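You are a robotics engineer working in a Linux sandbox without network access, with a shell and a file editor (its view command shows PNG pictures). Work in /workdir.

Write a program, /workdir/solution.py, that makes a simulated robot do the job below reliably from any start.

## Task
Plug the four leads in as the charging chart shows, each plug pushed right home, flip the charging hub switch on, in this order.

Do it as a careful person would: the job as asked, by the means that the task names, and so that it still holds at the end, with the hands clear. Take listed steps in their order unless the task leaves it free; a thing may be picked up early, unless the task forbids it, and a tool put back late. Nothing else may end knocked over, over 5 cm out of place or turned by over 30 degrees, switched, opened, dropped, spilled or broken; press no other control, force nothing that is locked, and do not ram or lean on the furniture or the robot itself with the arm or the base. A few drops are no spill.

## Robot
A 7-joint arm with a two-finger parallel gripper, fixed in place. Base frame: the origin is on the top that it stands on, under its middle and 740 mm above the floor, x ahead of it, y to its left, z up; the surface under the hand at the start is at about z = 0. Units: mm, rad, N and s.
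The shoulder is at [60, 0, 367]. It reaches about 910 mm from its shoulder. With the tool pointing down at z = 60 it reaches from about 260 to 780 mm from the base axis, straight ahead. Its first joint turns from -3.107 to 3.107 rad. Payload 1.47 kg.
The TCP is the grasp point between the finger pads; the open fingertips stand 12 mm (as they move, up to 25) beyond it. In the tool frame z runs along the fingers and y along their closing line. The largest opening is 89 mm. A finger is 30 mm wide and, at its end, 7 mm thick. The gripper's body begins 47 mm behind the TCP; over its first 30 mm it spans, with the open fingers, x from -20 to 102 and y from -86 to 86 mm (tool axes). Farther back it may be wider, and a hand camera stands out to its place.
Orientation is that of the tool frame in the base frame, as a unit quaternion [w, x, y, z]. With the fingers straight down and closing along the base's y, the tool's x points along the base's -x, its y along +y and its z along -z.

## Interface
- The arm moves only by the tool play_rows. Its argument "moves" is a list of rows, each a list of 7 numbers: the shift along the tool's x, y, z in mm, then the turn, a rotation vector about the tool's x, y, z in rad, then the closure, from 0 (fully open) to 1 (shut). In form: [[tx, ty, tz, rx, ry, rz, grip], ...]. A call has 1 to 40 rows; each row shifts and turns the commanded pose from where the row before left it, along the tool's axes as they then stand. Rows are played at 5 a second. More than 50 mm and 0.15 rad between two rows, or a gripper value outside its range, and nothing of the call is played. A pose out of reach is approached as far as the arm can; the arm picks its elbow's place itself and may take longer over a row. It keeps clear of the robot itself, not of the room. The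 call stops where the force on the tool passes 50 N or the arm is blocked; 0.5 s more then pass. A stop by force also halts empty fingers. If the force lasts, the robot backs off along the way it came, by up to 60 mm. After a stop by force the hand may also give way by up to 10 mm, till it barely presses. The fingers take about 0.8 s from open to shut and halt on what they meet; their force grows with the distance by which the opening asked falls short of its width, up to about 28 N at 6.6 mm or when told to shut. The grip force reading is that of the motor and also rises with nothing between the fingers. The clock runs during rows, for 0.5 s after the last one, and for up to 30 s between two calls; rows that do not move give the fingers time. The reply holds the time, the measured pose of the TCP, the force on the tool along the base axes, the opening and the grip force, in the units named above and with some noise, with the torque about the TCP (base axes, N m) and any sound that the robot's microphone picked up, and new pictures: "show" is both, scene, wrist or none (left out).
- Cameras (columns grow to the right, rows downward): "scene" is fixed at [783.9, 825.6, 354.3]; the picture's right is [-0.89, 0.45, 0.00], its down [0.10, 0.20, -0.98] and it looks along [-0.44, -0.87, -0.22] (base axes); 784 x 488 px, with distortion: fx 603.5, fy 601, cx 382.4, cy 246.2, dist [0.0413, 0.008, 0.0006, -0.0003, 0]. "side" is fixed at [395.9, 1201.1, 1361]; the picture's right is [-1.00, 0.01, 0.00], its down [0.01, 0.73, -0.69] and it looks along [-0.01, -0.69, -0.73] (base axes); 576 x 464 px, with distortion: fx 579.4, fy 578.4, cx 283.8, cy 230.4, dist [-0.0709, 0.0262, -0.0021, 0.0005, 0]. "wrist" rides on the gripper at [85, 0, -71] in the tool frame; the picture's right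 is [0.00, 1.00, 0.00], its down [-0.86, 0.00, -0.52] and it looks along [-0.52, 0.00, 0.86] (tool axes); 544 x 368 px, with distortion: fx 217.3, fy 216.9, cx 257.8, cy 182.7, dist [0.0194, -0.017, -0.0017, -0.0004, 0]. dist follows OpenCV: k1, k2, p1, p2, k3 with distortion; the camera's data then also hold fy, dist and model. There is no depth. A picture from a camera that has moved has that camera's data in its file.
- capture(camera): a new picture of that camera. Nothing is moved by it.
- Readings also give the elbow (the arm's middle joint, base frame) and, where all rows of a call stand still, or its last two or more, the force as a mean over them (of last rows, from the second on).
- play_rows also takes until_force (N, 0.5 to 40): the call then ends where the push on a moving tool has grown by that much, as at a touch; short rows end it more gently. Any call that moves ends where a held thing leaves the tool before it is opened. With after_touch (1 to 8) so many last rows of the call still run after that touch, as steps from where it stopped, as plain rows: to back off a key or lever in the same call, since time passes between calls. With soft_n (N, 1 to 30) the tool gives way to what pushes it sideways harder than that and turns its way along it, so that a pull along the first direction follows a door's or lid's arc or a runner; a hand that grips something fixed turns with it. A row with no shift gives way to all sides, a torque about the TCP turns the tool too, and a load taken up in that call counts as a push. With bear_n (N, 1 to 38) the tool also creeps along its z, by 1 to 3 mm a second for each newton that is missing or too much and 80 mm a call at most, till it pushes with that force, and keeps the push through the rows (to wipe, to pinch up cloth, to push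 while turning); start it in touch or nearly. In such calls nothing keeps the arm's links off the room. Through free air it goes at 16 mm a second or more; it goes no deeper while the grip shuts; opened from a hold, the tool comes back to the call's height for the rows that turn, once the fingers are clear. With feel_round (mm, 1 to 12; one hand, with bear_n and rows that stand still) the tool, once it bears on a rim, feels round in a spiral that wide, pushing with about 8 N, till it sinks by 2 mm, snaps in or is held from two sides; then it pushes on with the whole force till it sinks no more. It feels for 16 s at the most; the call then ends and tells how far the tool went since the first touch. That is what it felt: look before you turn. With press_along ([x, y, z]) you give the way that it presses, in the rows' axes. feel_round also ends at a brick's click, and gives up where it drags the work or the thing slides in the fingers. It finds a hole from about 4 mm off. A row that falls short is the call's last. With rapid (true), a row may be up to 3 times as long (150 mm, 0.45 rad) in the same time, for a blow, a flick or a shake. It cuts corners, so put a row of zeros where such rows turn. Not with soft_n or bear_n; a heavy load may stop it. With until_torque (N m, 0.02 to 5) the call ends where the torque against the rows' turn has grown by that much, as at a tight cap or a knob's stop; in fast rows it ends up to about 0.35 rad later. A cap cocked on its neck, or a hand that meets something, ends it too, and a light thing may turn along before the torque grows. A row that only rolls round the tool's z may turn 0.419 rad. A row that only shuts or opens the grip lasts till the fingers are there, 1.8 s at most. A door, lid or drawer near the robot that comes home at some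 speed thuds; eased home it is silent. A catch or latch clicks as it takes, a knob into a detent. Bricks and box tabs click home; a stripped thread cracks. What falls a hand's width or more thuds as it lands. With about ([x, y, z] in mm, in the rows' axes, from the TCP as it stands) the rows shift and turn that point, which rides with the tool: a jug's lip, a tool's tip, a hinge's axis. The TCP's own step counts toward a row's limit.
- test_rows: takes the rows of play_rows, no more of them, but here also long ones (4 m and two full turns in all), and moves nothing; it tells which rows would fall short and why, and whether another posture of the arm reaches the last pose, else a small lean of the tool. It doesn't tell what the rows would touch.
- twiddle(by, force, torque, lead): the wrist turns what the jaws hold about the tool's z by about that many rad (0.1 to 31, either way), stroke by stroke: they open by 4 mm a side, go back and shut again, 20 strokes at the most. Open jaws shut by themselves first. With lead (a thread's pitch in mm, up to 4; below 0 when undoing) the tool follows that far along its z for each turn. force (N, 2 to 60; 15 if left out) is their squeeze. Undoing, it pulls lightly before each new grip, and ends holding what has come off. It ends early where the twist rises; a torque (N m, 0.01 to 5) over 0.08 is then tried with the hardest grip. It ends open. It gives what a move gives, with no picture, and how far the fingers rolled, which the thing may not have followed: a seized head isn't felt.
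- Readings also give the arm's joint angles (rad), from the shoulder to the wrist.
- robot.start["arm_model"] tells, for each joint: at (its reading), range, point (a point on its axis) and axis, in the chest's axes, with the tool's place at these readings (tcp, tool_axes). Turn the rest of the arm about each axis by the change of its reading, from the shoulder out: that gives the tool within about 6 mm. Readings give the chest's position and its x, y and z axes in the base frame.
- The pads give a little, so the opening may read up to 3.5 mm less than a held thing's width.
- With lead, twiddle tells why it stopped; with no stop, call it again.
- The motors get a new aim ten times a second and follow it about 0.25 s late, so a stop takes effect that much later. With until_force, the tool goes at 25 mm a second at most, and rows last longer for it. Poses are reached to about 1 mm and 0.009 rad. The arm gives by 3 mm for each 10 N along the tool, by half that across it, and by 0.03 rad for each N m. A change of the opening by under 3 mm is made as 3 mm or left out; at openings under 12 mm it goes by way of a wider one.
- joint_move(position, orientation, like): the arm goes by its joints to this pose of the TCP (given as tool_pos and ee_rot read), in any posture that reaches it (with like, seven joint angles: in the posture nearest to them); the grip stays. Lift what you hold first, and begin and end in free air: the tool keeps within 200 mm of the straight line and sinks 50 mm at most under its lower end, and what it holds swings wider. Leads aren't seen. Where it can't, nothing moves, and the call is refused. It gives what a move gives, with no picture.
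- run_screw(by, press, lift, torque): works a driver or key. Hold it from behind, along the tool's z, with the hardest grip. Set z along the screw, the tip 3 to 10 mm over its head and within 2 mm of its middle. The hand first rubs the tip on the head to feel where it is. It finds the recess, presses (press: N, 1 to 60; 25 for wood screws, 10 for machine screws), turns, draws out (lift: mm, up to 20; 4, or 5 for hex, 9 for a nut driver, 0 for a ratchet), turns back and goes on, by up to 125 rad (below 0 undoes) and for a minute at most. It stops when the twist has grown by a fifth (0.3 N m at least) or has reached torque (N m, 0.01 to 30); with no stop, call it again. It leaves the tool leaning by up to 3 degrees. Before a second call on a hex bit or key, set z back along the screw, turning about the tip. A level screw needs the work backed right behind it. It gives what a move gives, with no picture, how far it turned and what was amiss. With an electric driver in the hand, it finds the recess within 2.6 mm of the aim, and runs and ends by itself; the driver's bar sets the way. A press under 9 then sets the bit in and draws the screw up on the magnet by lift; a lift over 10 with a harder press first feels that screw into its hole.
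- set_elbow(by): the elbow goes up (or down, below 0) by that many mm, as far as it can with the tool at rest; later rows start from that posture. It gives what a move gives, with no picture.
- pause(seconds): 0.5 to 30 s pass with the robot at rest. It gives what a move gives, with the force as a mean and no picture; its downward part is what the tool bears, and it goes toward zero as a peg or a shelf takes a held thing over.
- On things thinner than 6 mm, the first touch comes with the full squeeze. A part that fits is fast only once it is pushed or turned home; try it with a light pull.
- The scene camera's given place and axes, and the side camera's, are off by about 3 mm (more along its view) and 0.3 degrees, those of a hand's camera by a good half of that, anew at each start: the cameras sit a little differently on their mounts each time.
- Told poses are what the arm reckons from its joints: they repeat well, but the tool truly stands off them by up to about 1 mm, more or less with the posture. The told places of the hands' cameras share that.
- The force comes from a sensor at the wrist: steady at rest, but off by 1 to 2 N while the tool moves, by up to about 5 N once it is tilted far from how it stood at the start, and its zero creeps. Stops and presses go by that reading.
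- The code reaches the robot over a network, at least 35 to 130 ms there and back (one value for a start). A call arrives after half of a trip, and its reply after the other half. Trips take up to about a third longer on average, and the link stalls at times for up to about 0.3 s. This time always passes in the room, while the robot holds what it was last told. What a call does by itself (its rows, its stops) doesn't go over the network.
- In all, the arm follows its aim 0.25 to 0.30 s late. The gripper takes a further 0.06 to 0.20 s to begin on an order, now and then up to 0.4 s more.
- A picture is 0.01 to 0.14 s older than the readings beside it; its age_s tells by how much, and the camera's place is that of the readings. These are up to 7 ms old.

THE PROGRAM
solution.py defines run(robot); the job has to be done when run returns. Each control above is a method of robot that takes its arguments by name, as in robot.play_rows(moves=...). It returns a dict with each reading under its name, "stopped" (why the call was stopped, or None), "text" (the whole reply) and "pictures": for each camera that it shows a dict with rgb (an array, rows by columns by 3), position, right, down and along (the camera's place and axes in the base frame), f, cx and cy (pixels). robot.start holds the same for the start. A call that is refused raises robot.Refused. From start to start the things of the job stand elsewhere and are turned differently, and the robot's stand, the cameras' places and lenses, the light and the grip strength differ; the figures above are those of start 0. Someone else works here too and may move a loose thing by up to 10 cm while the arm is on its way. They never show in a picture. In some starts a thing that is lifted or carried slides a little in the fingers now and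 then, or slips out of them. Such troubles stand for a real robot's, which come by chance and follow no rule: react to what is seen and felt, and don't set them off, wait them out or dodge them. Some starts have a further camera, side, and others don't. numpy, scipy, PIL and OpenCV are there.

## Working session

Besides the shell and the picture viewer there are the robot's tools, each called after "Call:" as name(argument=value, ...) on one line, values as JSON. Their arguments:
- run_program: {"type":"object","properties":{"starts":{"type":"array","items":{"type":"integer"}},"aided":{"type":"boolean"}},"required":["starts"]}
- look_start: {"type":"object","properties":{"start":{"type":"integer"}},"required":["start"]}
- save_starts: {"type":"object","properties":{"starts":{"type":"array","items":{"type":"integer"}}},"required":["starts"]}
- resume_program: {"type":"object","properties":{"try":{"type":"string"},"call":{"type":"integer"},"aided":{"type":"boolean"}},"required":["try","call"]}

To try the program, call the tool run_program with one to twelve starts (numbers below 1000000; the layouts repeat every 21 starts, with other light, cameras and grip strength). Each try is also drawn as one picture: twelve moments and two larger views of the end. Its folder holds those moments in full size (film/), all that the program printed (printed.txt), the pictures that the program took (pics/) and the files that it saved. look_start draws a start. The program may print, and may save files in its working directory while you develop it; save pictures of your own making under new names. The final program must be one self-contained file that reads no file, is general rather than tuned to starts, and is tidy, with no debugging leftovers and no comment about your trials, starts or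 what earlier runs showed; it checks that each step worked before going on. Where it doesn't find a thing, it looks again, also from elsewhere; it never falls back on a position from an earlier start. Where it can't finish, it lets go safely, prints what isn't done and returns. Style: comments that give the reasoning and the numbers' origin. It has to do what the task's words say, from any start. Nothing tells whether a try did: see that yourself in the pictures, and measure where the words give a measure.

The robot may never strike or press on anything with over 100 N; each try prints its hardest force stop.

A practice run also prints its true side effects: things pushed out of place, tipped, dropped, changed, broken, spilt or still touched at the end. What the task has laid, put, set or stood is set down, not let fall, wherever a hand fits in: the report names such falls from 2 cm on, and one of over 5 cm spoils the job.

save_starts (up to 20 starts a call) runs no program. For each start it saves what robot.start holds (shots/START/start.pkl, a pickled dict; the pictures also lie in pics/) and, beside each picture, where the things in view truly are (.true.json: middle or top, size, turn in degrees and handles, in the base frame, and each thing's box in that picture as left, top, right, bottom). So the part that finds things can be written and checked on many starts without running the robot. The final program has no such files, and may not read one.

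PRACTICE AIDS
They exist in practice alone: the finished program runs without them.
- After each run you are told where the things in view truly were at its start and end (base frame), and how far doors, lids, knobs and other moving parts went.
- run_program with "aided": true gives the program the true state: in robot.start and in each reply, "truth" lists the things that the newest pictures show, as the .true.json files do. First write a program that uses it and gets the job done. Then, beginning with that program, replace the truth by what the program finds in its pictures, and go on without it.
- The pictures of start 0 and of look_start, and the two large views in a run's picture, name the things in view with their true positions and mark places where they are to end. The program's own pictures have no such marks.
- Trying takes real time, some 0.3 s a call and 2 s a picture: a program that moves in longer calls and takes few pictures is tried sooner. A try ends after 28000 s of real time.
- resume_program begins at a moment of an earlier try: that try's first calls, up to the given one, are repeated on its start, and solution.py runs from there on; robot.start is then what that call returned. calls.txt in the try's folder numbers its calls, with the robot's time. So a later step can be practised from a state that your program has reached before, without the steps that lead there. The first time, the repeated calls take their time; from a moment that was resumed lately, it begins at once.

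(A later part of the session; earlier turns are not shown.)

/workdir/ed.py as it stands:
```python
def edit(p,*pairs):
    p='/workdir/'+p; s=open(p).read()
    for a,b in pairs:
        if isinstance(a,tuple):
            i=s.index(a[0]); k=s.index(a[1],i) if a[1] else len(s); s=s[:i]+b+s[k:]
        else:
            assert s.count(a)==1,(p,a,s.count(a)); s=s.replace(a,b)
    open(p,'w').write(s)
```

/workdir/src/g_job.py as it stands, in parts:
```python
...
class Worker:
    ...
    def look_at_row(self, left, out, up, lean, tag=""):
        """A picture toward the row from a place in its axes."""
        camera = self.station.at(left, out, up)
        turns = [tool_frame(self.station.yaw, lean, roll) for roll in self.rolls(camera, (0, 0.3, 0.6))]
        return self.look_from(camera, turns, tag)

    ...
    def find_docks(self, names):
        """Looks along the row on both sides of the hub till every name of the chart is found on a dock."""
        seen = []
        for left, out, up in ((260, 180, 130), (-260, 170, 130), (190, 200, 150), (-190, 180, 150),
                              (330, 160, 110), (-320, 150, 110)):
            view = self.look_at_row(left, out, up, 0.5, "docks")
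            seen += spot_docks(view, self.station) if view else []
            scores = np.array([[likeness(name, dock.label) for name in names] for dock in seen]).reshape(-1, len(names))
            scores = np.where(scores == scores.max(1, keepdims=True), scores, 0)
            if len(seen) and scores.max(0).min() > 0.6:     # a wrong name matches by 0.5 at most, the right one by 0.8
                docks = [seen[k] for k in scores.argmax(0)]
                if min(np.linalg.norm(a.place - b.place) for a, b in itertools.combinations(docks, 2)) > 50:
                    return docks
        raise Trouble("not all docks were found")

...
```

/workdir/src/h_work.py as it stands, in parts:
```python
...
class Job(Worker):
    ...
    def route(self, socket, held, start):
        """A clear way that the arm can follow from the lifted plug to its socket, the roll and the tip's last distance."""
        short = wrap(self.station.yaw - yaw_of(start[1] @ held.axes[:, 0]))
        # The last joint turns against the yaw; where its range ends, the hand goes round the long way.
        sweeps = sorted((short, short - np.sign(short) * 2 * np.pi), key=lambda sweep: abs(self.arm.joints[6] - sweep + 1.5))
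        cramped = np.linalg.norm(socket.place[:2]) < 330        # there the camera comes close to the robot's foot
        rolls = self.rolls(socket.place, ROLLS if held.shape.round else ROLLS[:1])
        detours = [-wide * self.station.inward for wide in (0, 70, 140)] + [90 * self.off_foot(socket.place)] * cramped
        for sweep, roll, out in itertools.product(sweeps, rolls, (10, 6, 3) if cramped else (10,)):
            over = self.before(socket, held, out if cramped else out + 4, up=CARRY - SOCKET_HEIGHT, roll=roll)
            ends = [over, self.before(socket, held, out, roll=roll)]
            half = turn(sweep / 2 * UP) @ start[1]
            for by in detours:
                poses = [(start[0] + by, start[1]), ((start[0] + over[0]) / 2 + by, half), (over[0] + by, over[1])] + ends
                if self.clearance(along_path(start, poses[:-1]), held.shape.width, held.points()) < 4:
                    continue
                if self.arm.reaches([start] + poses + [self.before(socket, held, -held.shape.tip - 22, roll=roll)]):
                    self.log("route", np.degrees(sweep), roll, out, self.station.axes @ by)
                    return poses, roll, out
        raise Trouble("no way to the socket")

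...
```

Call:
run_program(starts=[20,5,6,16,11,13,0,2,3,4,10,14], aided=true)

```text
start 20: the program ran to its end; ended at 28 s after 22 calls; force stops 0; side effects: none; picture: runs/014_start20/film.png
truly, at the start (base frame, mm): teal lead middle [550.0, 387.0, 2.0]; teal wide plug middle [506.0, 265.0, 5.0], turned 170.0 degrees; teal round plug middle [549.0, 257.0, 6.0], turned 170.0 degrees; orange lead middle [191.0, 167.0, 3.0]; orange wide plug middle [261.0, 276.0, 5.0], turned -42.0 degrees; orange narrow plug middle [292.0, 246.0, 5.0], turned -46.0 degrees; purple lead middle [420.0, 406.0, 2.0]; purple wide plug middle [322.0, 321.0, 5.0], turned 141.0 degrees; purple round plug middle [356.0, 293.0, 6.0], turned 141.0 degrees; red lead middle [255.0, 136.0, 3.0]; red wide plug middle [380.0, 178.0, 5.0], turned -75.0 degrees; red narrow plug middle [382.0, 134.0, 5.0], turned -82.0 degrees; charging hub switch middle [487.0, 65.0, 56.0], turned to -0.0 degrees (shut 0.0, open 20.0); charging chart middle [660.0, -23.0, 133.0], turned -135.0 degrees
truly, at the end (base frame, mm): teal lead middle [550.0, 387.0, 2.0]; teal wide plug middle [506.0, 265.0, 5.0], turned 170.0 degrees; teal round plug middle [549.0, 257.0, 6.0], turned 170.0 degrees; orange lead middle [191.0, 167.0, 3.0]; orange wide plug middle [261.0, 276.0, 5.0], turned -42.0 degrees; orange narrow plug middle [292.0, 246.0, 5.0], turned -46.0 degrees; purple lead middle [420.0, 406.0, 2.0]; purple wide plug middle [322.0, 321.0, 5.0], turned 141.0 degrees; purple round plug middle [356.0, 293.0, 6.0], turned 141.0 degrees; red lead middle [255.0, 136.0, 3.0]; red wide plug middle [380.0, 178.0, 5.0], turned -75.0 degrees; red narrow plug middle [382.0, 134.0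, 5.0], turned -82.0 degrees; charging hub switch middle [487.0, 65.0, 56.0], turned to -0.0 degrees (shut 0.0, open 20.0); charging chart middle [660.0, -23.0, 133.0], turned -135.0 degrees
truly, parts that move: charging hub switch turns from 0 (shut) to 20 (open) degrees: -0 at the start, -0 to -0 on the way, -0 at the end
CRASH

start 5: the program ran to its end; ended at 31 s after 22 calls; force stops 0; side effects: none; picture: runs/014_start5/film.png
truly, at the start (base frame, mm): teal lead middle [535.0, 504.0, 2.0]; teal wide plug middle [489.0, 385.0, 5.0], turned 165.0 degrees; teal round plug middle [530.0, 372.0, 6.0], turned 169.0 degrees; orange lead middle [335.0, 253.0, 7.0]; orange wide plug middle [449.0, 320.0, 5.0], turned -82.0 degrees; orange narrow plug middle [454.0, 276.0, 5.0], turned -82.0 degrees; purple lead middle [457.0, 522.0, 2.0]; purple wide plug middle [366.0, 429.0, 5.0], turned 135.0 degrees; purple round plug middle [396.0, 410.0, 6.0], turned 148.0 degrees; red lead middle [277.0, 182.0, 2.0]; red wide plug middle [357.0, 285.0, 5.0], turned -47.0 degrees; red narrow plug middle [386.0, 252.0, 5.0], turned -47.0 degrees; charging hub switch middle [487.0, 136.0, 56.0], turned to -0.0 degrees (shut 0.0, open 20.0); charging chart middle [723.0, 130.0, 133.0], turned -136.0 degrees
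truly, at the end (base frame, mm): teal lead middle [535.0, 504.0, 2.0]; teal wide plug middle [489.0, 385.0, 5.0], turned 165.0 degrees; teal round plug middle [530.0, 372.0, 6.0], turned 169.0 degrees; orange lead middle [335.0, 253.0, 7.0]; orange wide plug middle [449.0, 320.0, 5.0], turned -82.0 degrees; orange narrow plug middle [454.0, 276.0, 5.0], turned -82.0 degrees; purple lead middle [457.0, 522.0, 2.0]; purple wide plug middle [366.0, 429.0, 5.0], turned 135.0 degrees; purple round plug middle [396.0, 410.0, 6.0], turned 148.0 degrees; red lead middle [277.0, 182.0, 2.0]; red wide plug middle [357.0, 285.0, 5.0], turned -47.0 degrees; red narrow plug middle [386.0, 252.0, 5.0], turned -47.0 degrees; charging hub switch middle [487.0, 136.0, 56.0], turned to -0.0 degrees (shut 0.0, open 20.0); charging chart middle [723.0, 130.0, 133.0], turned -136.0 degrees
truly, parts that move: charging hub switch turns from 0 (shut) to 20 (open) degrees: -0 at the start, -0 to -0 on the way, -0 at the end
CRASH

start 6: the program ran to its end; ended at 114 s after 86 calls; force stops 0; side effects: none; picture: runs/014_start6/film.png
truly, at the start (base frame, mm): teal lead middle [753.0, 218.0, 2.0]; teal wide plug middle [646.0, 157.0, 5.0], turned 116.0 degrees; teal round plug middle [665.0, 117.0, 6.0], turned 116.0 degrees; orange lead middle [350.0, 146.0, 2.0]; orange wide plug middle [453.0, 226.0, 5.0], turned -62.0 degrees; orange narrow plug middle [473.0, 186.0, 5.0], turned -62.0 degrees; purple lead middle [586.0, 244.0, 2.0]; purple wide plug middle [513.0, 137.0, 5.0], turned 155.0 degrees; purple round plug middle [552.0, 118.0, 6.0], turned 155.0 degrees; red lead middle [311.0, -79.0, 2.0]; red wide plug middle [431.0, -30.0, 5.0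], turned -77.0 degrees; red narrow plug middle [440.0, -73.0, 5.0], turned -77.0 degrees; charging hub switch middle [593.0, -41.0, 56.0], turned to -0.0 degrees (shut 0.0, open 20.0)
truly, at the end (base frame, mm): teal lead middle [752.0, 219.0, 2.0]; teal wide plug middle [646.0, 157.0, 5.0], turned 116.0 degrees; teal round plug middle [666.0, 115.0, 6.0], turned 119.0 degrees; orange lead middle [350.0, 146.0, 2.0]; orange wide plug middle [453.0, 226.0, 5.0], turned -62.0 degrees; orange narrow plug middle [473.0, 186.0, 5.0], turned -62.0 degrees; purple lead middle [586.0, 244.0, 2.0]; purple wide plug middle [513.0, 137.0, 5.0], turned 155.0 degrees; purple round plug middle [552.0, 118.0, 6.0], turned 155.0 degrees; red lead middle [311.0, -79.0, 2.0]; red wide plug middle [431.0, -30.0, 5.0], turned -77.0 degrees; red narrow plug middle [440.0, -73.0, 5.0], turned -77.0 degrees; charging hub switch middle [593.0, -41.0, 56.0], turned to -0.0 degrees (shut 0.0, open 20.0); charging chart middle [842.0, -47.0, 133.0], turned -137.0 degrees
truly, parts that move: charging hub switch turns from 0 (shut) to 20 (open) degrees: -0 at the start, -0 to -0 on the way, -0 at the end
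CRASH

start 16: the program ran to its end; ended at 79 s after 54 calls; force stops 0; side effects: none; picture: runs/014_start16/film.png
truly, at the start (base frame, mm): teal lead middle [720.0, 281.0, 2.0]; teal wide plug middle [612.0, 208.0, 5.0], turned 134.0 degrees; teal round plug middle [642.0, 176.0, 6.0], turned 134.0 degrees; orange lead middle [220.0, -63.0, 2.0]; orange wide plug middle [260.0, 61.0, 5.0], turned -28.0 degrees; orange narrow plug middle [299.0, 40.0, 5.0], turned -28.0 degrees; purple lead middle [509.0, 346.0, 2.0]; purple wide plug middle [409.0, 263.0, 5.0], turned 140.0 degrees; purple round plug middle [442.0, 234.0, 6.0], turned 140.0 degrees; red lead middle [378.0, -22.0, 2.0]; red wide plug middle [407.0, 105.0, 5.0], turned -22.0 degrees; red narrow plug middle [447.0, 87.0, 5.0], turned -22.0 degrees; charging hub switch middle [522.0, -41.0, 56.0], turned to -0.0 degrees (shut 0.0, open 20.0); charging chart middle [657.0, -174.0, 133.0], turned -136.0 degrees
truly, at the end (base frame, mm): teal lead middle [721.0, 283.0, 2.0]; teal wide plug middle [612.0, 208.0, 5.0], turned 134.0 degrees; teal round plug middle [645.0, 180.0, 6.0], turned 135.0 degrees; orange lead middle [220.0, -63.0, 2.0]; orange wide plug middle [260.0, 61.0, 5.0], turned -28.0 degrees; orange narrow plug middle [299.0, 40.0, 5.0], turned -28.0 degrees; purple lead middle [509.0, 346.0, 2.0]; purple wide plug middle [409.0, 263.0, 5.0], turned 140.0 degrees; purple round plug middle [442.0, 234.0, 6.0], turned 140.0 degrees; red lead middle [378.0, -22.0, 2.0]; red wide plug middle [407.0, 105.0, 5.0], turned -22.0 degrees; red narrow plug middle [447.0, 87.0, 5.0], turned -22.0 degrees; charging hub switch middle [522.0, -41.0, 56.0], turned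 to -0.0 degrees (shut 0.0, open 20.0); charging chart middle [657.0, -174.0, 133.0], turned -136.0 degrees
truly, parts that move: charging hub switch turns from 0 (shut) to 20 (open) degrees: -0 at the start, -0 to -0 on the way, -0 at the end
CRASH

start 11: the program ran to its end; ended at 43 s after 30 calls; force stops 0; side effects: none; picture: runs/014_start11/film.png
truly, at the start (base frame, mm): teal lead middle [601.0, 337.0, 2.0]; teal wide plug middle [495.0, 262.0, 5.0], turned 135.0 degrees; teal round plug middle [526.0, 230.0, 6.0], turned 135.0 degrees; orange lead middle [439.0, 52.0, 21.0]; orange wide plug middle [458.0, 174.0, 5.0], turned -12.0 degrees; orange narrow plug middle [500.0, 163.0, 5.0], turned -12.0 degrees; purple lead middle [495.0, 306.0, 2.0]; purple wide plug middle [383.0, 249.0, 5.0], turned 117.0 degrees; purple round plug middle [403.0, 210.0, 6.0], turned 117.0 degrees; red lead middle [289.0, 61.0, 2.0]; red wide plug middle [403.0, 123.0, 5.0], turned -71.0 degrees; red narrow plug middle [416.0, 81.0, 5.0], turned -71.0 degrees; charging hub switch middle [487.0, -6.0, 56.0], turned to -0.0 degrees (shut 0.0, open 20.0)
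truly, at the end (base frame, mm): teal lead middle [601.0, 337.0, 2.0]; teal wide plug middle [495.0, 262.0, 5.0], turned 135.0 degrees; teal round plug middle [526.0, 230.0, 6.0], turned 135.0 degrees; orange lead middle [439.0, 52.0, 21.0]; orange wide plug middle [458.0, 174.0, 5.0], turned -12.0 degrees; orange narrow plug middle [500.0, 163.0, 5.0], turned -12.0 degrees; purple lead middle [495.0, 306.0, 2.0]; purple wide plug middle [383.0, 249.0, 5.0], turned 117.0 degrees; purple round plug middle [403.0, 210.0, 6.0], turned 117.0 degrees; red lead middle [289.0, 61.0, 2.0]; red wide plug middle [403.0, 123.0, 5.0], turned -71.0 degrees; red narrow plug middle [416.0, 81.0, 5.0], turned -71.0 degrees; charging hub switch middle [487.0, -6.0, 56.0], turned to -0.0 degrees (shut 0.0, open 20.0); charging chart middle [628.0, -129.0, 133.0], turned -136.0 degrees
truly, parts that move: charging hub switch turns from 0 (shut) to 20 (open) degrees: -0 at the start, -0 to -0 on the way, -0 at the end
CRASH

start 13: the program ran to its end; ended at 125 s after 73 calls; force stops 0; side effects: none; picture: runs/014_start13/film.png
truly, at the start (base frame, mm): teal lead middle [621.0, 177.0, 3.0]; teal wide plug middle [537.0, 79.0, 5.0], turned 150.0 degrees; teal round plug middle [574.0, 55.0, 6.0], turned 150.0 degrees; orange lead middle [322.0, -24.0, 2.0]; orange wide plug middle [351.0, 103.0, 5.0], turned -22.0 degrees; orange narrow plug middle [391.0, 86.0, 5.0], turned -22.0 degrees; purple lead middle [569.0, 239.0, 3.0]; purple wide plug middle [439.0, 226.0, 5.0], turned 104.0 degrees; purple round plug middle [452.0, 181.0, 6.0], turned 103.0 degrees; red lead middle [402.0, -141.0, 21.0]; red wide plug middle [419.0, -22.0, 5.0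], turned -21.0 degrees; red narrow plug middle [460.0, -39.0, 5.0], turned -21.0 degrees; charging hub switch middle [557.0, -76.0, 56.0], turned to -0.0 degrees (shut 0.0, open 20.0)
truly, at the end (base frame, mm): teal lead middle [572.0, 211.0, 5.0]; teal wide plug middle [536.0, 81.0, 5.0], turned 164.0 degrees; teal round plug middle [528.0, 138.0, 7.0], turned -160.0 degrees; orange lead middle [322.0, -24.0, 2.0]; orange wide plug middle [351.0, 103.0, 5.0], turned -22.0 degrees; orange narrow plug middle [391.0, 86.0, 5.0], turned -22.0 degrees; purple lead middle [567.0, 245.0, 3.0]; purple wide plug middle [439.0, 226.0, 5.0], turned 104.0 degrees; purple round plug middle [452.0, 181.0, 6.0], turned 108.0 degrees; red lead middle [403.0, -105.0, 26.0]; red wide plug middle [419.0, -22.0, 5.0], turned -21.0 degrees; red narrow plug middle [459.0, 30.0, 5.0], turned -20.0 degrees; charging hub switch middle [557.0, -76.0, 56.0], turned to -0.0 degrees (shut 0.0, open 20.0); charging chart middle [781.0, -114.0, 133.0], turned -135.0 degrees
truly, parts that move: charging hub switch turns from 0 (shut) to 20 (open) degrees: -0 at the start, -0 to -0 on the way, -0 at the end
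CRASH

start 0: the program ran to its end; ended at 93 s after 66 calls; force stops 0; side effects: none; picture: runs/014_start0/film.png
truly, at the start (base frame, mm): teal lead middle [567.0, 221.0, 2.0]; teal wide plug middle [497.0, 111.0, 5.0], turned 157.0 degrees; teal round plug middle [538.0, 94.0, 6.0], turned 157.0 degrees; orange lead middle [209.0, 119.0, 2.0]; orange wide plug middle [327.0, 176.0, 5.0], turned -74.0 degrees; orange narrow plug middle [338.0, 133.0, 5.0], turned -74.0 degrees; purple lead middle [492.0, 293.0, 2.0]; purple wide plug middle [369.0, 250.0, 5.0], turned 119.0 degrees; purple round plug middle [390.0, 211.0, 6.0], turned 119.0 degrees; red lead middle [267.0, -65.0, 2.0]; red wide plug middle [384.0, -8.0, 5.0], turned -74.0 degrees; red narrow plug middle [395.0, -51.0, 5.0], turned -74.0 degrees; charging hub switch middle [522.0, -41.0, 56.0], turned to -0.0 degrees (shut 0.0, open 20.0)
truly, at the end (base frame, mm): teal lead middle [543.0, 192.0, 4.0]; teal wide plug middle [493.0, 108.0, 5.0], turned 173.0 degrees; teal round plug middle [434.0, 101.0, 6.0], turned 124.0 degrees; orange lead middle [209.0, 119.0, 2.0]; orange wide plug middle [327.0, 176.0, 5.0], turned -74.0 degrees; orange narrow plug middle [338.0, 133.0, 5.0], turned -74.0 degrees; purple lead middle [492.0, 293.0, 2.0]; purple wide plug middle [369.0, 250.0, 5.0], turned 119.0 degrees; purple round plug middle [390.0, 211.0, 6.0], turned 119.0 degrees; red lead middle [280.0, -67.0, 3.0]; red wide plug middle [385.0, -8.0, 5.0], turned -74.0 degrees; red narrow plug middle [368.0, 24.0, 6.0], turned -28.0 degrees; charging hub switch middle [522.0, -41.0, 56.0], turned to -0.0 degrees (shut 0.0, open 20.0); charging chart middle [687.0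, -150.0, 133.0], turned -136.0 degrees
truly, parts that move: charging hub switch turns from 0 (shut) to 20 (open) degrees: -0 at the start, -0 to -0 on the way, -0 at the end
CRASH

start 2: the program ran to its end; ended at 79 s after 49 calls; force stops 0; side effects: none; picture: runs/014_start2/film.png
truly, at the start (base frame, mm): teal lead middle [664.0, 332.0, 2.0]; teal wide plug middle [594.0, 222.0, 5.0], turned 157.0 degrees; teal round plug middle [635.0, 205.0, 6.0], turned 157.0 degrees; orange lead middle [231.0, 27.0, 2.0]; orange wide plug middle [309.0, 131.0, 5.0], turned -47.0 degrees; orange narrow plug middle [338.0, 99.0, 5.0], turned -47.0 degrees; purple lead middle [574.0, 361.0, 2.0]; purple wide plug middle [461.0, 295.0, 5.0], turned 130.0 degrees; purple round plug middle [489.0, 261.0, 6.0], turned 130.0 degrees; red lead middle [361.0, -53.0, 2.0]; red wide plug middle [415.0, 66.0, 5.0], turned -34.0 degrees; red narrow plug middle [451.0, 40.0, 5.0], turned -34.0 degrees; charging hub switch middle [557.0, -6.0, 56.0], turned to -0.0 degrees (shut 0.0, open 20.0)
truly, at the end (base frame, mm): teal lead middle [657.0, 274.0, 5.0]; teal wide plug middle [591.0, 221.0, 5.0], turned 167.0 degrees; teal round plug middle [550.0, 167.0, 7.0], turned 134.0 degrees; orange lead middle [231.0, 27.0, 2.0]; orange wide plug middle [309.0, 131.0, 5.0], turned -47.0 degrees; orange narrow plug middle [338.0, 99.0, 5.0], turned -47.0 degrees; purple lead middle [574.0, 361.0, 2.0]; purple wide plug middle [461.0, 295.0, 5.0], turned 130.0 degrees; purple round plug middle [489.0, 261.0, 6.0], turned 130.0 degrees; red lead middle [361.0, -53.0, 2.0]; red wide plug middle [415.0, 66.0, 5.0], turned -34.0 degrees; red narrow plug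 middle [451.0, 40.0, 5.0], turned -34.0 degrees; charging hub switch middle [557.0, -6.0, 56.0], turned to -0.0 degrees (shut 0.0, open 20.0); charging chart middle [779.0, -30.0, 133.0], turned -133.0 degrees
truly, parts that move: charging hub switch turns from 0 (shut) to 20 (open) degrees: -0 at the start, -0 to -0 on the way, -0 at the end
CRASH

start 3: the program ran to its end; ended at 72 s after 47 calls; force stops 0; side effects: none; picture: runs/014_start3/film.png
truly, at the start (base frame, mm): teal lead middle [566.0, 268.0, 2.0]; teal wide plug middle [477.0, 173.0, 5.0], turned 147.0 degrees; teal round plug middle [514.0, 149.0, 6.0], turned 147.0 degrees; orange lead middle [241.0, -10.0, 2.0]; orange wide plug middle [297.0, 107.0, 5.0], turned -35.0 degrees; orange narrow plug middle [333.0, 80.0, 5.0], turned -35.0 degrees; purple lead middle [430.0, 322.0, 2.0]; purple wide plug middle [339.0, 229.0, 5.0], turned 145.0 degrees; purple round plug middle [375.0, 204.0, 6.0], turned 145.0 degrees; red lead middle [318.0, -137.0, 2.0]; red wide plug middle [369.0, -23.0, 5.0], turned -22.0 degrees; red narrow plug middle [409.0, -41.0, 5.0], turned -22.0 degrees; charging hub switch middle [522.0, -41.0, 56.0], turned to -0.0 degrees (shut 0.0, open 20.0)
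truly, at the end (base frame, mm): teal lead middle [566.0, 268.0, 2.0]; teal wide plug middle [477.0, 173.0, 5.0], turned 147.0 degrees; teal round plug middle [514.0, 149.0, 6.0], turned 147.0 degrees; orange lead middle [241.0, -10.0, 2.0]; orange wide plug middle [297.0, 107.0, 5.0], turned -35.0 degrees; orange narrow plug middle [333.0, 80.0, 5.0], turned -35.0 degrees; purple lead middle [430.0, 322.0, 2.0]; purple wide plug middle [339.0, 229.0, 5.0], turned 145.0 degrees; purple round plug middle [375.0, 204.0, 6.0], turned 145.0 degrees; red lead middle [338.0, -92.0, 2.0]; red wide plug middle [386.0, 9.0, 5.0], turned -35.0 degrees; red narrow plug middle [412.0, 26.0, 5.0], turned -15.0 degrees; charging hub switch middle [522.0, -41.0, 56.0], turned to -0.0 degrees (shut 0.0, open 20.0); charging chart middle [717.0, -86.0, 133.0], turned -134.0 degrees
truly, parts that move: charging hub switch turns from 0 (shut) to 20 (open) degrees: -0 at the start, -0 to -0 on the way, -0 at the end
CRASH

start 4: the program ran to its end; ended at 68 s after 45 calls; force stops 0; side effects: none; picture: runs/014_start4/film.png
truly, at the start (base frame, mm): teal lead middle [682.0, 324.0, 2.0]; teal wide plug middle [558.0, 303.0, 5.0], turned 100.0 degrees; teal round plug middle [566.0, 260.0, 6.0], turned 100.0 degrees; orange lead middle [221.0, 166.0, 2.0]; orange wide plug middle [342.0, 213.0, 5.0], turned -79.0 degrees; orange narrow plug middle [350.0, 169.0, 5.0], turned -79.0 degrees; purple lead middle [553.0, 423.0, 2.0]; purple wide plug middle [451.0, 342.0, 5.0], turned 138.0 degrees; purple round plug middle [484.0, 313.0, 6.0], turned 138.0 degrees; red lead middle [307.0, 27.0, 2.0]; red wide plug middle [409.0, 109.0, 5.0], turned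 -61.0 degrees; red narrow plug middle [429.0, 70.0, 5.0], turned -61.0 degrees; charging hub switch middle [557.0, 65.0, 56.0], turned to -0.0 degrees (shut 0.0, open 20.0)
truly, at the end (base frame, mm): teal lead middle [682.0, 324.0, 2.0]; teal wide plug middle [558.0, 303.0, 5.0], turned 100.0 degrees; teal round plug middle [566.0, 260.0, 6.0], turned 100.0 degrees; orange lead middle [221.0, 166.0, 2.0]; orange wide plug middle [342.0, 213.0, 5.0], turned -79.0 degrees; orange narrow plug middle [350.0, 169.0, 5.0], turned -79.0 degrees; purple lead middle [553.0, 423.0, 2.0]; purple wide plug middle [451.0, 342.0, 5.0], turned 138.0 degrees; purple round plug middle [484.0, 313.0, 6.0], turned 138.0 degrees; red lead middle [368.0, 41.0, 5.0]; red wide plug middle [410.0, 112.0, 5.0], turned -71.0 degrees; red narrow plug middle [465.0, 157.0, 7.0], turned -41.0 degrees; charging hub switch middle [557.0, 65.0, 56.0], turned to -0.0 degrees (shut 0.0, open 20.0); charging chart middle [704.0, -42.0, 133.0], turned -136.0 degrees
truly, parts that move: charging hub switch turns from 0 (shut) to 20 (open) degrees: -0 at the start, -0 to -0 on the way, -0 at the end
CRASH

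start 10: the program ran to its end; ended at 68 s after 44 calls; force stops 0; side effects: none; picture: runs/014_start10/film.png
truly, at the start (base frame, mm): teal lead middle [733.0, 271.0, 2.0]; teal wide plug middle [624.0, 217.0, 5.0], turned 110.0 degrees; teal round plug middle [639.0, 176.0, 6.0], turned 110.0 degrees; orange lead middle [230.0, 139.0, 2.0]; orange wide plug middle [342.0, 206.0, 5.0], turned -69.0 degrees; orange narrow plug middle [356.0, 164.0, 5.0], turned -69.0 degrees; purple lead middle [477.0, 393.0, 2.0]; purple wide plug middle [413.0, 279.0, 5.0], turned 161.0 degrees; purple round plug middle [454.0, 264.0, 6.0], turned 161.0 degrees; red lead middle [390.0, 101.0, 2.0]; red wide plug middle [498.0, 174.0, 5.0], turned -65.0 degrees; red narrow plug middle [515.0, 134.0, 5.0], turned -65.0 degrees; charging hub switch middle [557.0, -6.0, 56.0], turned to -0.0 degrees (shut 0.0, open 20.0); charging chart middle [739.0, -93.0, 133.0], turned -133.0 degrees
truly, at the end (base frame, mm): teal lead middle [684.0, 256.0, 4.0]; teal wide plug middle [595.0, 199.0, 5.0], turned 120.0 degrees; teal round plug middle [552.0, 216.0, 7.0], turned 82.0 degrees; orange lead middle [230.0, 139.0, 2.0]; orange wide plug middle [342.0, 206.0, 5.0], turned -69.0 degrees; orange narrow plug middle [356.0, 164.0, 5.0], turned -69.0 degrees; purple lead middle [477.0, 393.0, 2.0]; purple wide plug middle [413.0, 279.0, 5.0], turned 161.0 degrees; purple round plug middle [454.0, 264.0, 6.0], turned 161.0 degrees; red lead middle [390.0, 101.0, 2.0]; red wide plug middle [498.0, 174.0, 5.0], turned -65.0 degrees; red narrow plug middle [515.0, 134.0, 5.0], turned -65.0 degrees; charging hub switch middle [557.0, -6.0, 56.0], turned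 to -0.0 degrees (shut 0.0, open 20.0); charging chart middle [739.0, -93.0, 133.0], turned -133.0 degrees
truly, parts that move: charging hub switch turns from 0 (shut) to 20 (open) degrees: -0 at the start, -0 to -0 on the way, -0 at the end
CRASH

start 14: the program ran to its end; ended at 77 s after 45 calls; force stops 0; side effects: none; picture: runs/014_start14/film.png
truly, at the start (base frame, mm): teal lead middle [639.0, 141.0, 3.0]; teal wide plug middle [518.0, 104.0, 5.0], turned 111.0 degrees; teal round plug middle [534.0, 63.0, 6.0], turned 111.0 degrees; orange lead middle [214.0, -67.0, 2.0]; orange wide plug middle [278.0, 47.0, 5.0], turned -39.0 degrees; orange narrow plug middle [311.0, 18.0, 5.0], turned -39.0 degrees; purple lead middle [540.0, 150.0, 2.0]; purple wide plug middle [411.0, 127.0, 5.0], turned 110.0 degrees; purple round plug middle [426.0, 86.0, 6.0], turned 110.0 degrees; red lead middle [389.0, -134.0, 2.0]; red wide plug middle [434.0, -20.0, 5.0], turned -18.0 degrees; red narrow plug middle [476.0, -35.0, 5.0], turned -18.0 degrees; charging hub switch middle [522.0, -112.0, 56.0], turned to -0.0 degrees (shut 0.0, open 20.0); brush head box middle [320.0, -617.0, 55.0], turned -147.0 degrees
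truly, at the end (base frame, mm): teal lead middle [639.0, 141.0, 3.0]; teal wide plug middle [518.0, 104.0, 5.0], turned 111.0 degrees; teal round plug middle [534.0, 63.0, 6.0], turned 111.0 degrees; orange lead middle [214.0, -67.0, 2.0]; orange wide plug middle [278.0, 47.0, 5.0], turned -39.0 degrees; orange narrow plug middle [311.0, 18.0, 5.0], turned -39.0 degrees; purple lead middle [540.0, 150.0, 2.0]; purple wide plug middle [411.0, 127.0, 5.0], turned 110.0 degrees; purple round plug middle [426.0, 86.0, 6.0], turned 110.0 degrees; red lead middle [411.0, -88.0, 2.0]; red wide plug middle [450.0, 16.0, 5.0], turned -27.0 degrees; red narrow plug middle [477.0, 35.0, 5.0], turned -6.0 degrees; charging hub switch middle [522.0, -112.0, 56.0], turned to -0.0 degrees (shut 0.0, open 20.0); charging chart middle [683.0, -196.0, 133.0], turned -137.0 degrees
truly, parts that move: charging hub switch turns from 0 (shut) to 20 (open) degrees: -0 at the start, -0 to -0 on the way, -0 at the end
CRASH
```

```bash
cd /workdir; for d in runs/014_*; do tail -4 $d/dev.txt | cut -c1-140 | grep -v '^ *[~^]*$' | tail -2; done | sort | uniq -c | sort -rn | head; grep -B8 Traceback runs/014_start20/dev.txt | cut -c1-260; grep -h refused runs/014_*/dev.txt | cut -c1-280 | head
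```

```text
     12 TypeError: can't multiply sequence by non-int of type 'numpy.bool'
     12     detours = [-wide * self.station.inward for wide in (0, 70, 140)] + [90 * self.off_foot(socket.place)] * cramped
  18   22.9 next tooth {'port1': 46, 'baby': 25, 'port2': 14, 'tooth': -6, 'port3': 18, 'face': -2, 'port4': 41, 'night': 20}
  18   22.9 travel 0 1
  20   26.4 pic 6 top
  20   26.4 top <teal round [119.  44.] yaw -100 mis 0.03 | err [ 1.2  0.1 -0.5] tilt 90 z [0.0, 11.0]>
  20   26.4 litter [0.0 0.0]
  20   26.4 travel 0 1
  22   28.4 pic 7 hover
  22   28.4 hover <teal round [119.  44.] yaw -100 mis 0.04 | err [ 1.4 -0.1 -0.5] tilt 90 z [0.0, 11.0]>
  22   28.4 Traceback (most recent call last):
  11   13.8 refused [306.6 -109.4 108.7] [-2.39 0.69 1.61 3.06 -2.19 0.75 -1.18] [-1.28 0.86 1.79 2.59 -1.53 1.12 -1.14] it found no way there; nothing moved
  16   19.6 refused [350.9 -32.4 183.4] [-2.36 0.67 2.34 3.04 -1.56 0.86 -0.97] [-2.66 0.18 2.12 2.96 -2.31 0.33 -0.67] it found no way there; nothing moved
  12   16.3 refused [338.9 -70.7 108.8] [-2.02 0.69 1.6 2.98 -2.02 0.88 -1.0] [-0.89 0.72 1.6 2.33 -1.37 1.26 -1.13] it found no way there; nothing moved
  11   14.1 refused [260.4 -80.6 112.1] [-1.46 0.69 1.55 2.95 -1.49 1.47 -1.08] [-0.64 0.74 1.33 2.34 -1.28 1.4 -1.06] it found no way there; nothing moved
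  17   19.8 refused [310.8 -15.6 128.5] [-2.26 0.49 2.18 3.09 -1.71 0.71 -0.88] [-0.11 0.87 0.93 1.81 -1.36 1.2 -0.9] it found no way there; nothing moved
  12   17.2 refused [303.4 -175.8 108.7] [-2.51 0.69 1.47 2.95 -2.26 0.63 -1.36] [-1.5 0.86 1.8 2.64 -1.57 1.09 -1.24] it found no way there; nothing moved
  12   15.6 refused [302.9 -104.9 109.1] [-2.4 0.69 1.64 3.07 -2.17 0.77 -1.15] [-1.28 0.91 1.79 2.59 -1.55 1.14 -1.13] it found no way there; nothing moved
  17   21.3 refused [347.9 -29.6 185.4] [-2.42 0.67 2.4 3.06 -1.54 0.83 -0.97] [-2.78 0.18 2.25 2.98 -2.28 0.34 -0.66] it found no way there; nothing moved
  11   15.9 refused [340.4 -72.0 108.6] [-2.02 0.69 1.59 2.98 -2.03 0.88 -1.01] [-0.9 0.72 1.6 2.34 -1.38 1.25 -1.13] it found no way there; nothing moved
  12   14.7 refused [263.9 -3.5 109.9] [-1.48 0.71 1.73 3.02 -1.48 1.29 -0.83] [-0.55 0.87 1.35 2.23 -1.26 1.37 -0.96] it found no way there; nothing moved
```

```bash
cd /workdir; python3 - <<'E'
from ed import edit
edit('src/h_work.py',("cramped = np.linalg.norm(socket.place[:2]) < 330        #","cramped = bool(np.linalg.norm(socket.place[:2]) < 330)  #"))
edit('src/g_job.py',('view = self.look_at_row(left, out, up, 0.5, "docks")','view = self.look_at_row(left, out, up, 0.5 if left > 0 else 0.33, "docks")'),
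("(260, 180, 130), (-260, 170, 130)","(260, 180, 130), (-260, 155, 135)"))
E
sh build.sh dev_job.py; python3 -m pyflakes solution.py 2>&1 | head; grep -h " station " runs/014_*/dev.txt | cut -c12-200; for d in runs/014_*; do sh sum.sh 014 >/dev/null; done; sh sum.sh 014 | cut -c1-150
```

```text
python3.13: No module named pyflakes
 station 314.74 [60.2 -0.5 29.8] [-59.8 0.1 29.8] [-334.9 1.3 29.8] [225.9 -1.2 29.8] [336.9 -1.7 29.8] [-334.9 1.3 29.8] [-225.4 0.8 29.8] ['narrow', 'round', 'narrow', 'round']
 station 315.16 [59.8 -0.2 29.8] [-60.2 -0.6 29.8] [-335.5 -1.4 29.8] [224.9 0.2 29.8] [334.6 0.6 29.8] [-335.5 -1.4 29.8] [-224.9 -1.0 29.8] ['narrow', 'round', 'narrow', 'round']
 station 314.92 [59.0 0.8 29.8] [-61.0 1.0 29.8] [-335.6 1.4 29.8] [224.8 0.6 29.8] [334.8 0.4 29.8] [-335.6 1.4 29.8] [-225.5 1.2 29.8] ['narrow', 'round', 'narrow', 'round']
 station 315.09 [60.3 0.2 29.8] [-59.7 -0.0 29.8] [-334.8 -0.5 29.8] [224.9 0.4 29.8] [335.0 0.6 29.8] [-334.8 -0.5 29.8] [-225.0 -0.3 29.8] ['narrow', 'round', 'narrow', 'round']
 station 314.94 [59.9 -0.1 29.8] [-60.1 0.1 29.8] [-335.0 0.3 29.8] [225.0 -0.2 29.8] [335.3 -0.4 29.8] [-335.0 0.3 29.8] [-225.2 0.2 29.8] ['narrow', 'round', 'narrow', 'round']
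 station 315.03 [59.7 1.0 29.8] [-60.3 0.9 29.8] [-335.0 0.8 29.8] [224.5 1.1 29.8] [334.0 1.1 29.8] [-335.0 0.8 29.8] [-225.2 0.8 29.8] ['narrow', 'round', 'narrow', 'round']
 station 314.97 [60.4 -0.4 29.8] [-59.6 -0.3 29.8] [-334.2 -0.2 29.8] [225.4 -0.5 29.8] [335.5 -0.5 29.8] [-334.2 -0.2 29.8] [-224.2 -0.2 29.8] ['narrow', 'round', 'narrow', 'round']
 station 315.0 [59.8 1.2 29.8] [-60.2 1.2 29.8] [-335.4 1.2 29.8] [224.6 1.2 29.8] [334.9 1.2 29.8] [-335.4 1.2 29.8] [-225.2 1.2 29.8] ['narrow', 'round', 'narrow', 'round']
 station 314.9 [59.7 0.3 29.8] [-60.3 0.5 29.8] [-335.3 1.0 29.8] [224.7 0.0 29.8] [335.3 -0.2 29.8] [-335.3 1.0 29.8] [-225.6 0.8 29.8] ['narrow', 'round', 'narrow', 'round']
 station 314.66 [60.9 0.1 29.8] [-59.1 0.8 29.8] [-334.6 2.4 29.8] [225.3 -0.9 29.8] [335.6 -1.5 29.8] [-334.6 2.4 29.8] [-225.1 1.8 29.8] ['narrow', 'round', 'narrow', 'round']
 station 315.03 [58.8 0.2 29.8] [-61.2 0.2 29.8] [-336.2 0.0 29.8] [224.2 0.3 29.8] [334.0 0.4 29.8] [-336.2 0.0 29.8] [-225.9 0.1 29.8] ['narrow', 'round', 'narrow', 'round']
 station 314.94 [60.1 0.9 29.8] [-59.9 1.1 29.8] [-334.5 1.3 29.8] [225.2 0.8 29.8] [335.0 0.7 29.8] [-334.5 1.3 29.8] [-224.8 1.2 29.8] ['narrow', 'round', 'narrow', 'round']
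0:  face(L14) tooth(L11) tooth[ence by non-int of typ] | CRASH 
10:  tooth(L11) face[ence by non-int of typ] | CRASH 
11:  baby[ence by non-int of typ] | CRASH 
13:  face(L14) tooth(L4) face[ence by non-int of typ] | CRASH 
14:  face(L14) night[ence by non-int of typ] | CRASH 
16:  tooth(L11)[fingers caught nothing] tooth(L11)[fingers caught nothing] face[ence by non-int of typ] | CRASH 
2:  tooth(L11)[of reach] tooth(L11) face[ence by non-int of typ] | CRASH 
20:  tooth[ence by non-int of typ] | CRASH 
3:  face(L14) tooth[ence by non-int of typ] | CRASH 
4:  face(L14) tooth[ence by non-int of typ] | CRASH 
5:  tooth[ence by non-int of typ] | CRASH 
6:  face[lace to look from] tooth(L4) tooth(L4) tooth[hand does not fit at t] face[lace to look from] face[lace to look from] night[ence by non-int of
```

Call:
run_program(starts=[20,5,6,16], aided=true)

```text
start 20: the program ran to its end; ended at 616 s after 485 calls; force stops 0; side effects: none; picture: runs/015_start20/film.png
truly, at the start (base frame, mm): teal lead middle [550.0, 387.0, 2.0]; teal wide plug middle [506.0, 265.0, 5.0], turned 170.0 degrees; teal round plug middle [549.0, 257.0, 6.0], turned 170.0 degrees; orange lead middle [191.0, 167.0, 3.0]; orange wide plug middle [261.0, 276.0, 5.0], turned -42.0 degrees; orange narrow plug middle [292.0, 246.0, 5.0], turned -46.0 degrees; purple lead middle [420.0, 406.0, 2.0]; purple wide plug middle [322.0, 321.0, 5.0], turned 141.0 degrees; purple round plug middle [356.0, 293.0, 6.0], turned 141.0 degrees; red lead middle [255.0, 136.0, 3.0]; red wide plug middle [380.0, 178.0, 5.0], turned -75.0 degrees; red narrow plug middle [382.0, 134.0, 5.0], turned -82.0 degrees; charging hub switch middle [487.0, 65.0, 56.0], turned to -0.0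 degrees (shut 0.0, open 20.0); charging chart middle [660.0, -23.0, 133.0], turned -135.0 degrees
truly, at the end (base frame, mm): teal lead middle [552.0, 344.0, 12.0]; teal wide plug middle [500.0, 166.0, 30.0], turned -136.0 degrees; teal round plug middle [721.0, 388.0, 30.0], turned -134.0 degrees; orange lead middle [504.0, 267.0, 14.0]; orange wide plug middle [528.0, 194.0, 29.0], turned -136.0 degrees; orange narrow plug middle [643.0, 311.0, 30.0], turned -134.0 degrees; purple lead middle [393.0, 114.0, 12.0]; purple wide plug middle [443.0, 109.0, 30.0], turned -134.0 degrees; purple round plug middle [327.0, -8.0, 30.0], turned -136.0 degrees; red lead middle [441.0, 268.0, 11.0]; red wide plug middle [471.0, 138.0, 30.0], turned -135.0 degrees; red narrow plug middle [434.0, 195.0, 8.0], turned -155.0 degrees; charging hub switch middle [487.0, 65.0, 56.0], turned to -0.0 degrees (shut 0.0, open 20.0); charging chart middle [660.0, -23.0, 133.0], turned -135.0 degrees
truly, parts that move: charging hub switch turns from 0 (shut) to 20 (open) degrees: -0 at the start, -0 to -0 on the way, -0 at the end
False ['face'] 23

start 5: the program ran to its end; ended at 1045 s after 942 calls; force stops 0; side effects: none; picture: runs/015_start5/film.png
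truly, at the start (base frame, mm): teal lead middle [535.0, 504.0, 2.0]; teal wide plug middle [489.0, 385.0, 5.0], turned 165.0 degrees; teal round plug middle [530.0, 372.0, 6.0], turned 169.0 degrees; orange lead middle [335.0, 253.0, 7.0]; orange wide plug middle [449.0, 320.0, 5.0], turned -82.0 degrees; orange narrow plug middle [454.0, 276.0, 5.0], turned -82.0 degrees; purple lead middle [457.0, 522.0, 2.0]; purple wide plug middle [366.0, 429.0, 5.0], turned 135.0 degrees; purple round plug middle [396.0, 410.0, 6.0], turned 148.0 degrees; red lead middle [277.0, 182.0, 2.0]; red wide plug middle [357.0, 285.0, 5.0], turned -47.0 degrees; red narrow plug middle [386.0, 252.0, 5.0], turned -47.0 degrees; charging hub switch middle [487.0, 136.0, 56.0], turned to -0.0 degrees (shut 0.0, open 20.0); charging chart middle [723.0, 130.0, 133.0], turned -136.0 degrees
truly, at the end (base frame, mm): teal lead middle [544.0, 416.0, 15.0]; teal wide plug middle [500.0, 236.0, 30.0], turned -137.0 degrees; teal round plug middle [722.0, 458.0, 30.0], turned -134.0 degrees; orange lead middle [513.0, 398.0, 17.0]; orange wide plug middle [528.0, 264.0, 30.0], turned -135.0 degrees; orange narrow plug middle [643.0, 382.0, 30.0], turned -134.0 degrees; purple lead middle [387.0, 190.0, 14.0]; purple wide plug middle [443.0, 179.0, 30.0], turned -135.0 degrees; purple round plug middle [326.0, 62.0, 30.0], turned -135.0 degrees; red lead middle [152.0, 103.0, 3.0]; red wide plug middle [262.0, 207.0, 5.0], turned -50.0 degrees; red narrow plug middle [239.0, -13.0, 7.0], turned -141.0 degrees; charging hub switch middle [487.0, 136.0, 56.0], turned to -0.0 degrees (shut 0.0, open 20.0); charging chart middle [723.0, 130.0, 133.0], turned -136.0 degrees
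truly, parts that move: charging hub switch turns from 0 (shut) to 20 (open) degrees: -0 at the start, -0 to -0 on the way, -0 at the end
False ['port3', 'face'] 1

start 6: the program ran to its end; ended at 627 s after 393 calls; force stops 0; side effects: none; picture: runs/015_start6/film.png
truly, at the start (base frame, mm): teal lead middle [753.0, 218.0, 2.0]; teal wide plug middle [646.0, 157.0, 5.0], turned 116.0 degrees; teal round plug middle [665.0, 117.0, 6.0], turned 116.0 degrees; orange lead middle [350.0, 146.0, 2.0]; orange wide plug middle [453.0, 226.0, 5.0], turned -62.0 degrees; orange narrow plug middle [473.0, 186.0, 5.0], turned -62.0 degrees; purple lead middle [586.0, 244.0, 2.0]; purple wide plug middle [513.0, 137.0, 5.0], turned 155.0 degrees; purple round plug middle [552.0, 118.0, 6.0], turned 155.0 degrees; red lead middle [311.0, -79.0, 2.0]; red wide plug middle [431.0, -30.0, 5.0], turned -77.0 degrees; red narrow plug middle [440.0, -73.0, 5.0], turned -77.0 degrees; charging hub switch middle [593.0, -41.0, 56.0], turned to -0.0 degrees (shut 0.0, open 20.0)
truly, at the end (base frame, mm): teal lead middle [838.0, 340.0, 11.0]; teal wide plug middle [742.0, 248.0, 5.0], turned 122.0 degrees; teal round plug middle [828.0, 282.0, 30.0], turned -135.0 degrees; orange lead middle [642.0, 156.0, 12.0]; orange wide plug middle [634.0, 88.0, 30.0], turned -135.0 degrees; orange narrow plug middle [749.0, 205.0, 30.0], turned -133.0 degrees; purple lead middle [498.0, 7.0, 13.0]; purple wide plug middle [549.0, 2.0, 30.0], turned -134.0 degrees; purple round plug middle [432.0, -114.0, 30.0], turned -136.0 degrees; red lead middle [432.0, 76.0, 8.0]; red wide plug middle [577.0, 31.0, 30.0], turned -135.0 degrees; red narrow plug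 middle [436.0, -70.0, 5.0], turned -149.0 degrees; charging hub switch middle [593.0, -41.0, 56.0], turned to -0.0 degrees (shut 0.0, open 20.0); charging chart middle [842.0, -47.0, 133.0], turned -137.0 degrees
truly, parts that move: charging hub switch turns from 0 (shut) to 20 (open) degrees: -0 at the start, -0 to -0 on the way, -0 at the end
False ['port2', 'face'] 29

start 16: the program ran to its end; ended at 800 s after 577 calls; force stops 0; side effects: none; picture: runs/015_start16/film.png
truly, at the start (base frame, mm): teal lead middle [720.0, 281.0, 2.0]; teal wide plug middle [612.0, 208.0, 5.0], turned 134.0 degrees; teal round plug middle [642.0, 176.0, 6.0], turned 134.0 degrees; orange lead middle [220.0, -63.0, 2.0]; orange wide plug middle [260.0, 61.0, 5.0], turned -28.0 degrees; orange narrow plug middle [299.0, 40.0, 5.0], turned -28.0 degrees; purple lead middle [509.0, 346.0, 2.0]; purple wide plug middle [409.0, 263.0, 5.0], turned 140.0 degrees; purple round plug middle [442.0, 234.0, 6.0], turned 140.0 degrees; red lead middle [378.0, -22.0, 2.0]; red wide plug middle [407.0, 105.0, 5.0], turned -22.0 degrees; red narrow plug middle [447.0, 87.0, 5.0], turned -22.0 degrees; charging hub switch middle [522.0, -41.0, 56.0], turned to -0.0 degrees (shut 0.0, open 20.0); charging chart middle [657.0, -174.0, 133.0], turned -136.0 degrees
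truly, at the end (base frame, mm): teal lead middle [517.0, 202.0, 8.0]; teal wide plug middle [535.0, 59.0, 30.0], turned -135.0 degrees; teal round plug middle [651.0, 151.0, 6.0], turned -134.0 degrees; orange lead middle [556.0, 164.0, 14.0]; orange wide plug middle [362.0, 138.0, 9.0], turned 107.0 degrees; orange narrow plug middle [679.0, 206.0, 30.0], turned -137.0 degrees; purple lead middle [341.0, 12.0, 26.0]; purple wide plug middle [478.0, 3.0, 30.0], turned -135.0 degrees; purple round plug middle [361.0, -114.0, 31.0], turned 46.0 degrees; red lead middle [354.0, -41.0, 18.0]; red wide plug middle [506.0, 31.0, 30.0], turned -134.0 degrees; red narrow plug middle [284.0, -190.0, 30.0], turned -137.0 degrees; charging hub switch middle [522.0, -41.0, 56.0], turned to -0.0 degrees (shut 0.0, open 20.0); charging chart middle [657.0, -174.0, 133.0], turned -136.0 degrees
truly, parts that move: charging hub switch turns from 0 (shut) to 20 (open) degrees: -0 at the start, -0 to -0 on the way, -0 at the end
False ['port1', 'tooth'] 29
```

```bash
cd /workdir; cat > sum.sh <<'E'
#!/bin/sh
for d in runs/$1_*; do printf "%s: " ${d##*start}; grep -E " next |TROUBLE|lay out|finish|pic .* behind| try |Error|draw out" $d/dev.txt | awk '{ if ($3=="next") {k++; printf " %d:%s", k,$4} else if ($3=="lay") printf "(L%d)",$6; else if ($3=="draw") printf "(d)"; else if ($3=="try") printf "."; else if ($3=="pic") printf "B"; else if ($3=="finish") printf ($5=="True"?"+":"-"); else {n=NF; printf "[%s %s]", $(n-1),$n} }' | sed -E 's/(\[[a-z ]*\])\1\1+/\1.../g' | cut -c1-${2:-420}; echo " | $(tail -1 $d/printed.txt | cut -c1-80) $(tail -1 $d/dev.txt | cut -c5-11)"; done
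E
sh sum.sh 015 600
```

```text
16:  1:tooth(L11)[caught nothing] 2:tooth(L11)[caught nothing] 3:face.+ 4:port3(L17) 5:port3.+ 6:port2.+ 7:baby(L14) 8:baby(L14) 9:baby(L14) 10:port1(L17)[of reach] 11:port1(L17)[of reach] 12:baby(L14) 13:tooth[look from] 14:baby....+ 15:tooth[look from] 16:port4.+ 17:night(L11)[on something] 18:night(L4)(d) 19:night(L11) 20:night.B+ 21:tooth[look from] 22:tooth[look from] 23:tooth[look from] 24:tooth[look from] 25:tooth[look from] 26:tooth[look from] 27:port1(L4)(d) 28:port1(L17) 29:port1(L10) 30:port1(L10)
 | False ['port1', 'tooth'] 29   799.9
20:  1:tooth.+ 2:port2.+ 3:face(L14) 4:night.+ 5:port4.+ 6:baby.+ 7:port1(L17) 8:port1(L17) 9:port1.+ 10:port3[has slipped] 11:port3.+ 12:face[was seen] 13:face[was seen] 14:face[was seen] 15:face[was seen] 16:face[was seen] 17:face[was seen] 18:face[was seen] 19:face[was seen] 20:face[was seen] 21:face[was seen] 22:face[was seen] 23:face[was seen] 24:face[was seen] 25:face[was seen] 26:face[was seen] 27:face[was seen] 28:face[was seen] 29:face[was seen] 30:face[was seen]
 | False ['face'] 23   615.6
5:  1:tooth.+ 2:port2..+ 3:baby(d).+ 4:port1.+ 5:night.B+ 6:port4.+ 7:face(L4) 8:face.B-B-B-B-B-B-B-B-B-B-B-B-B-B-B-B-B-B-B-B-B-B-B-
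 | False ['port3', 'face'] 1  1045.0
6:  1:tooth(L4) 2:tooth(L4) 3:face[look from] 4:face[look from] 5:face[look from] 6:night.+ 7:tooth.+ 8:port2[the plug] 9:port2[the plug] 10:port4(L17)(d) 11:port4.+ 12:baby..+ 13:port1.+ 14:face[look from] 15:face[look from] 16:face[look from] 17:port3(L4)(d) 18:port3.+ 19:face[look from] 20:face[look from] 21:face[look from] 22:port2[the plug] 23:face[look from] 24:face[look from] 25:port2[the plug] 26:face[look from] 27:face[look from] 28:port2[the plug] 29:face[look from] 30:face[look from]
 | False ['port2', 'face'] 29   626.5
```

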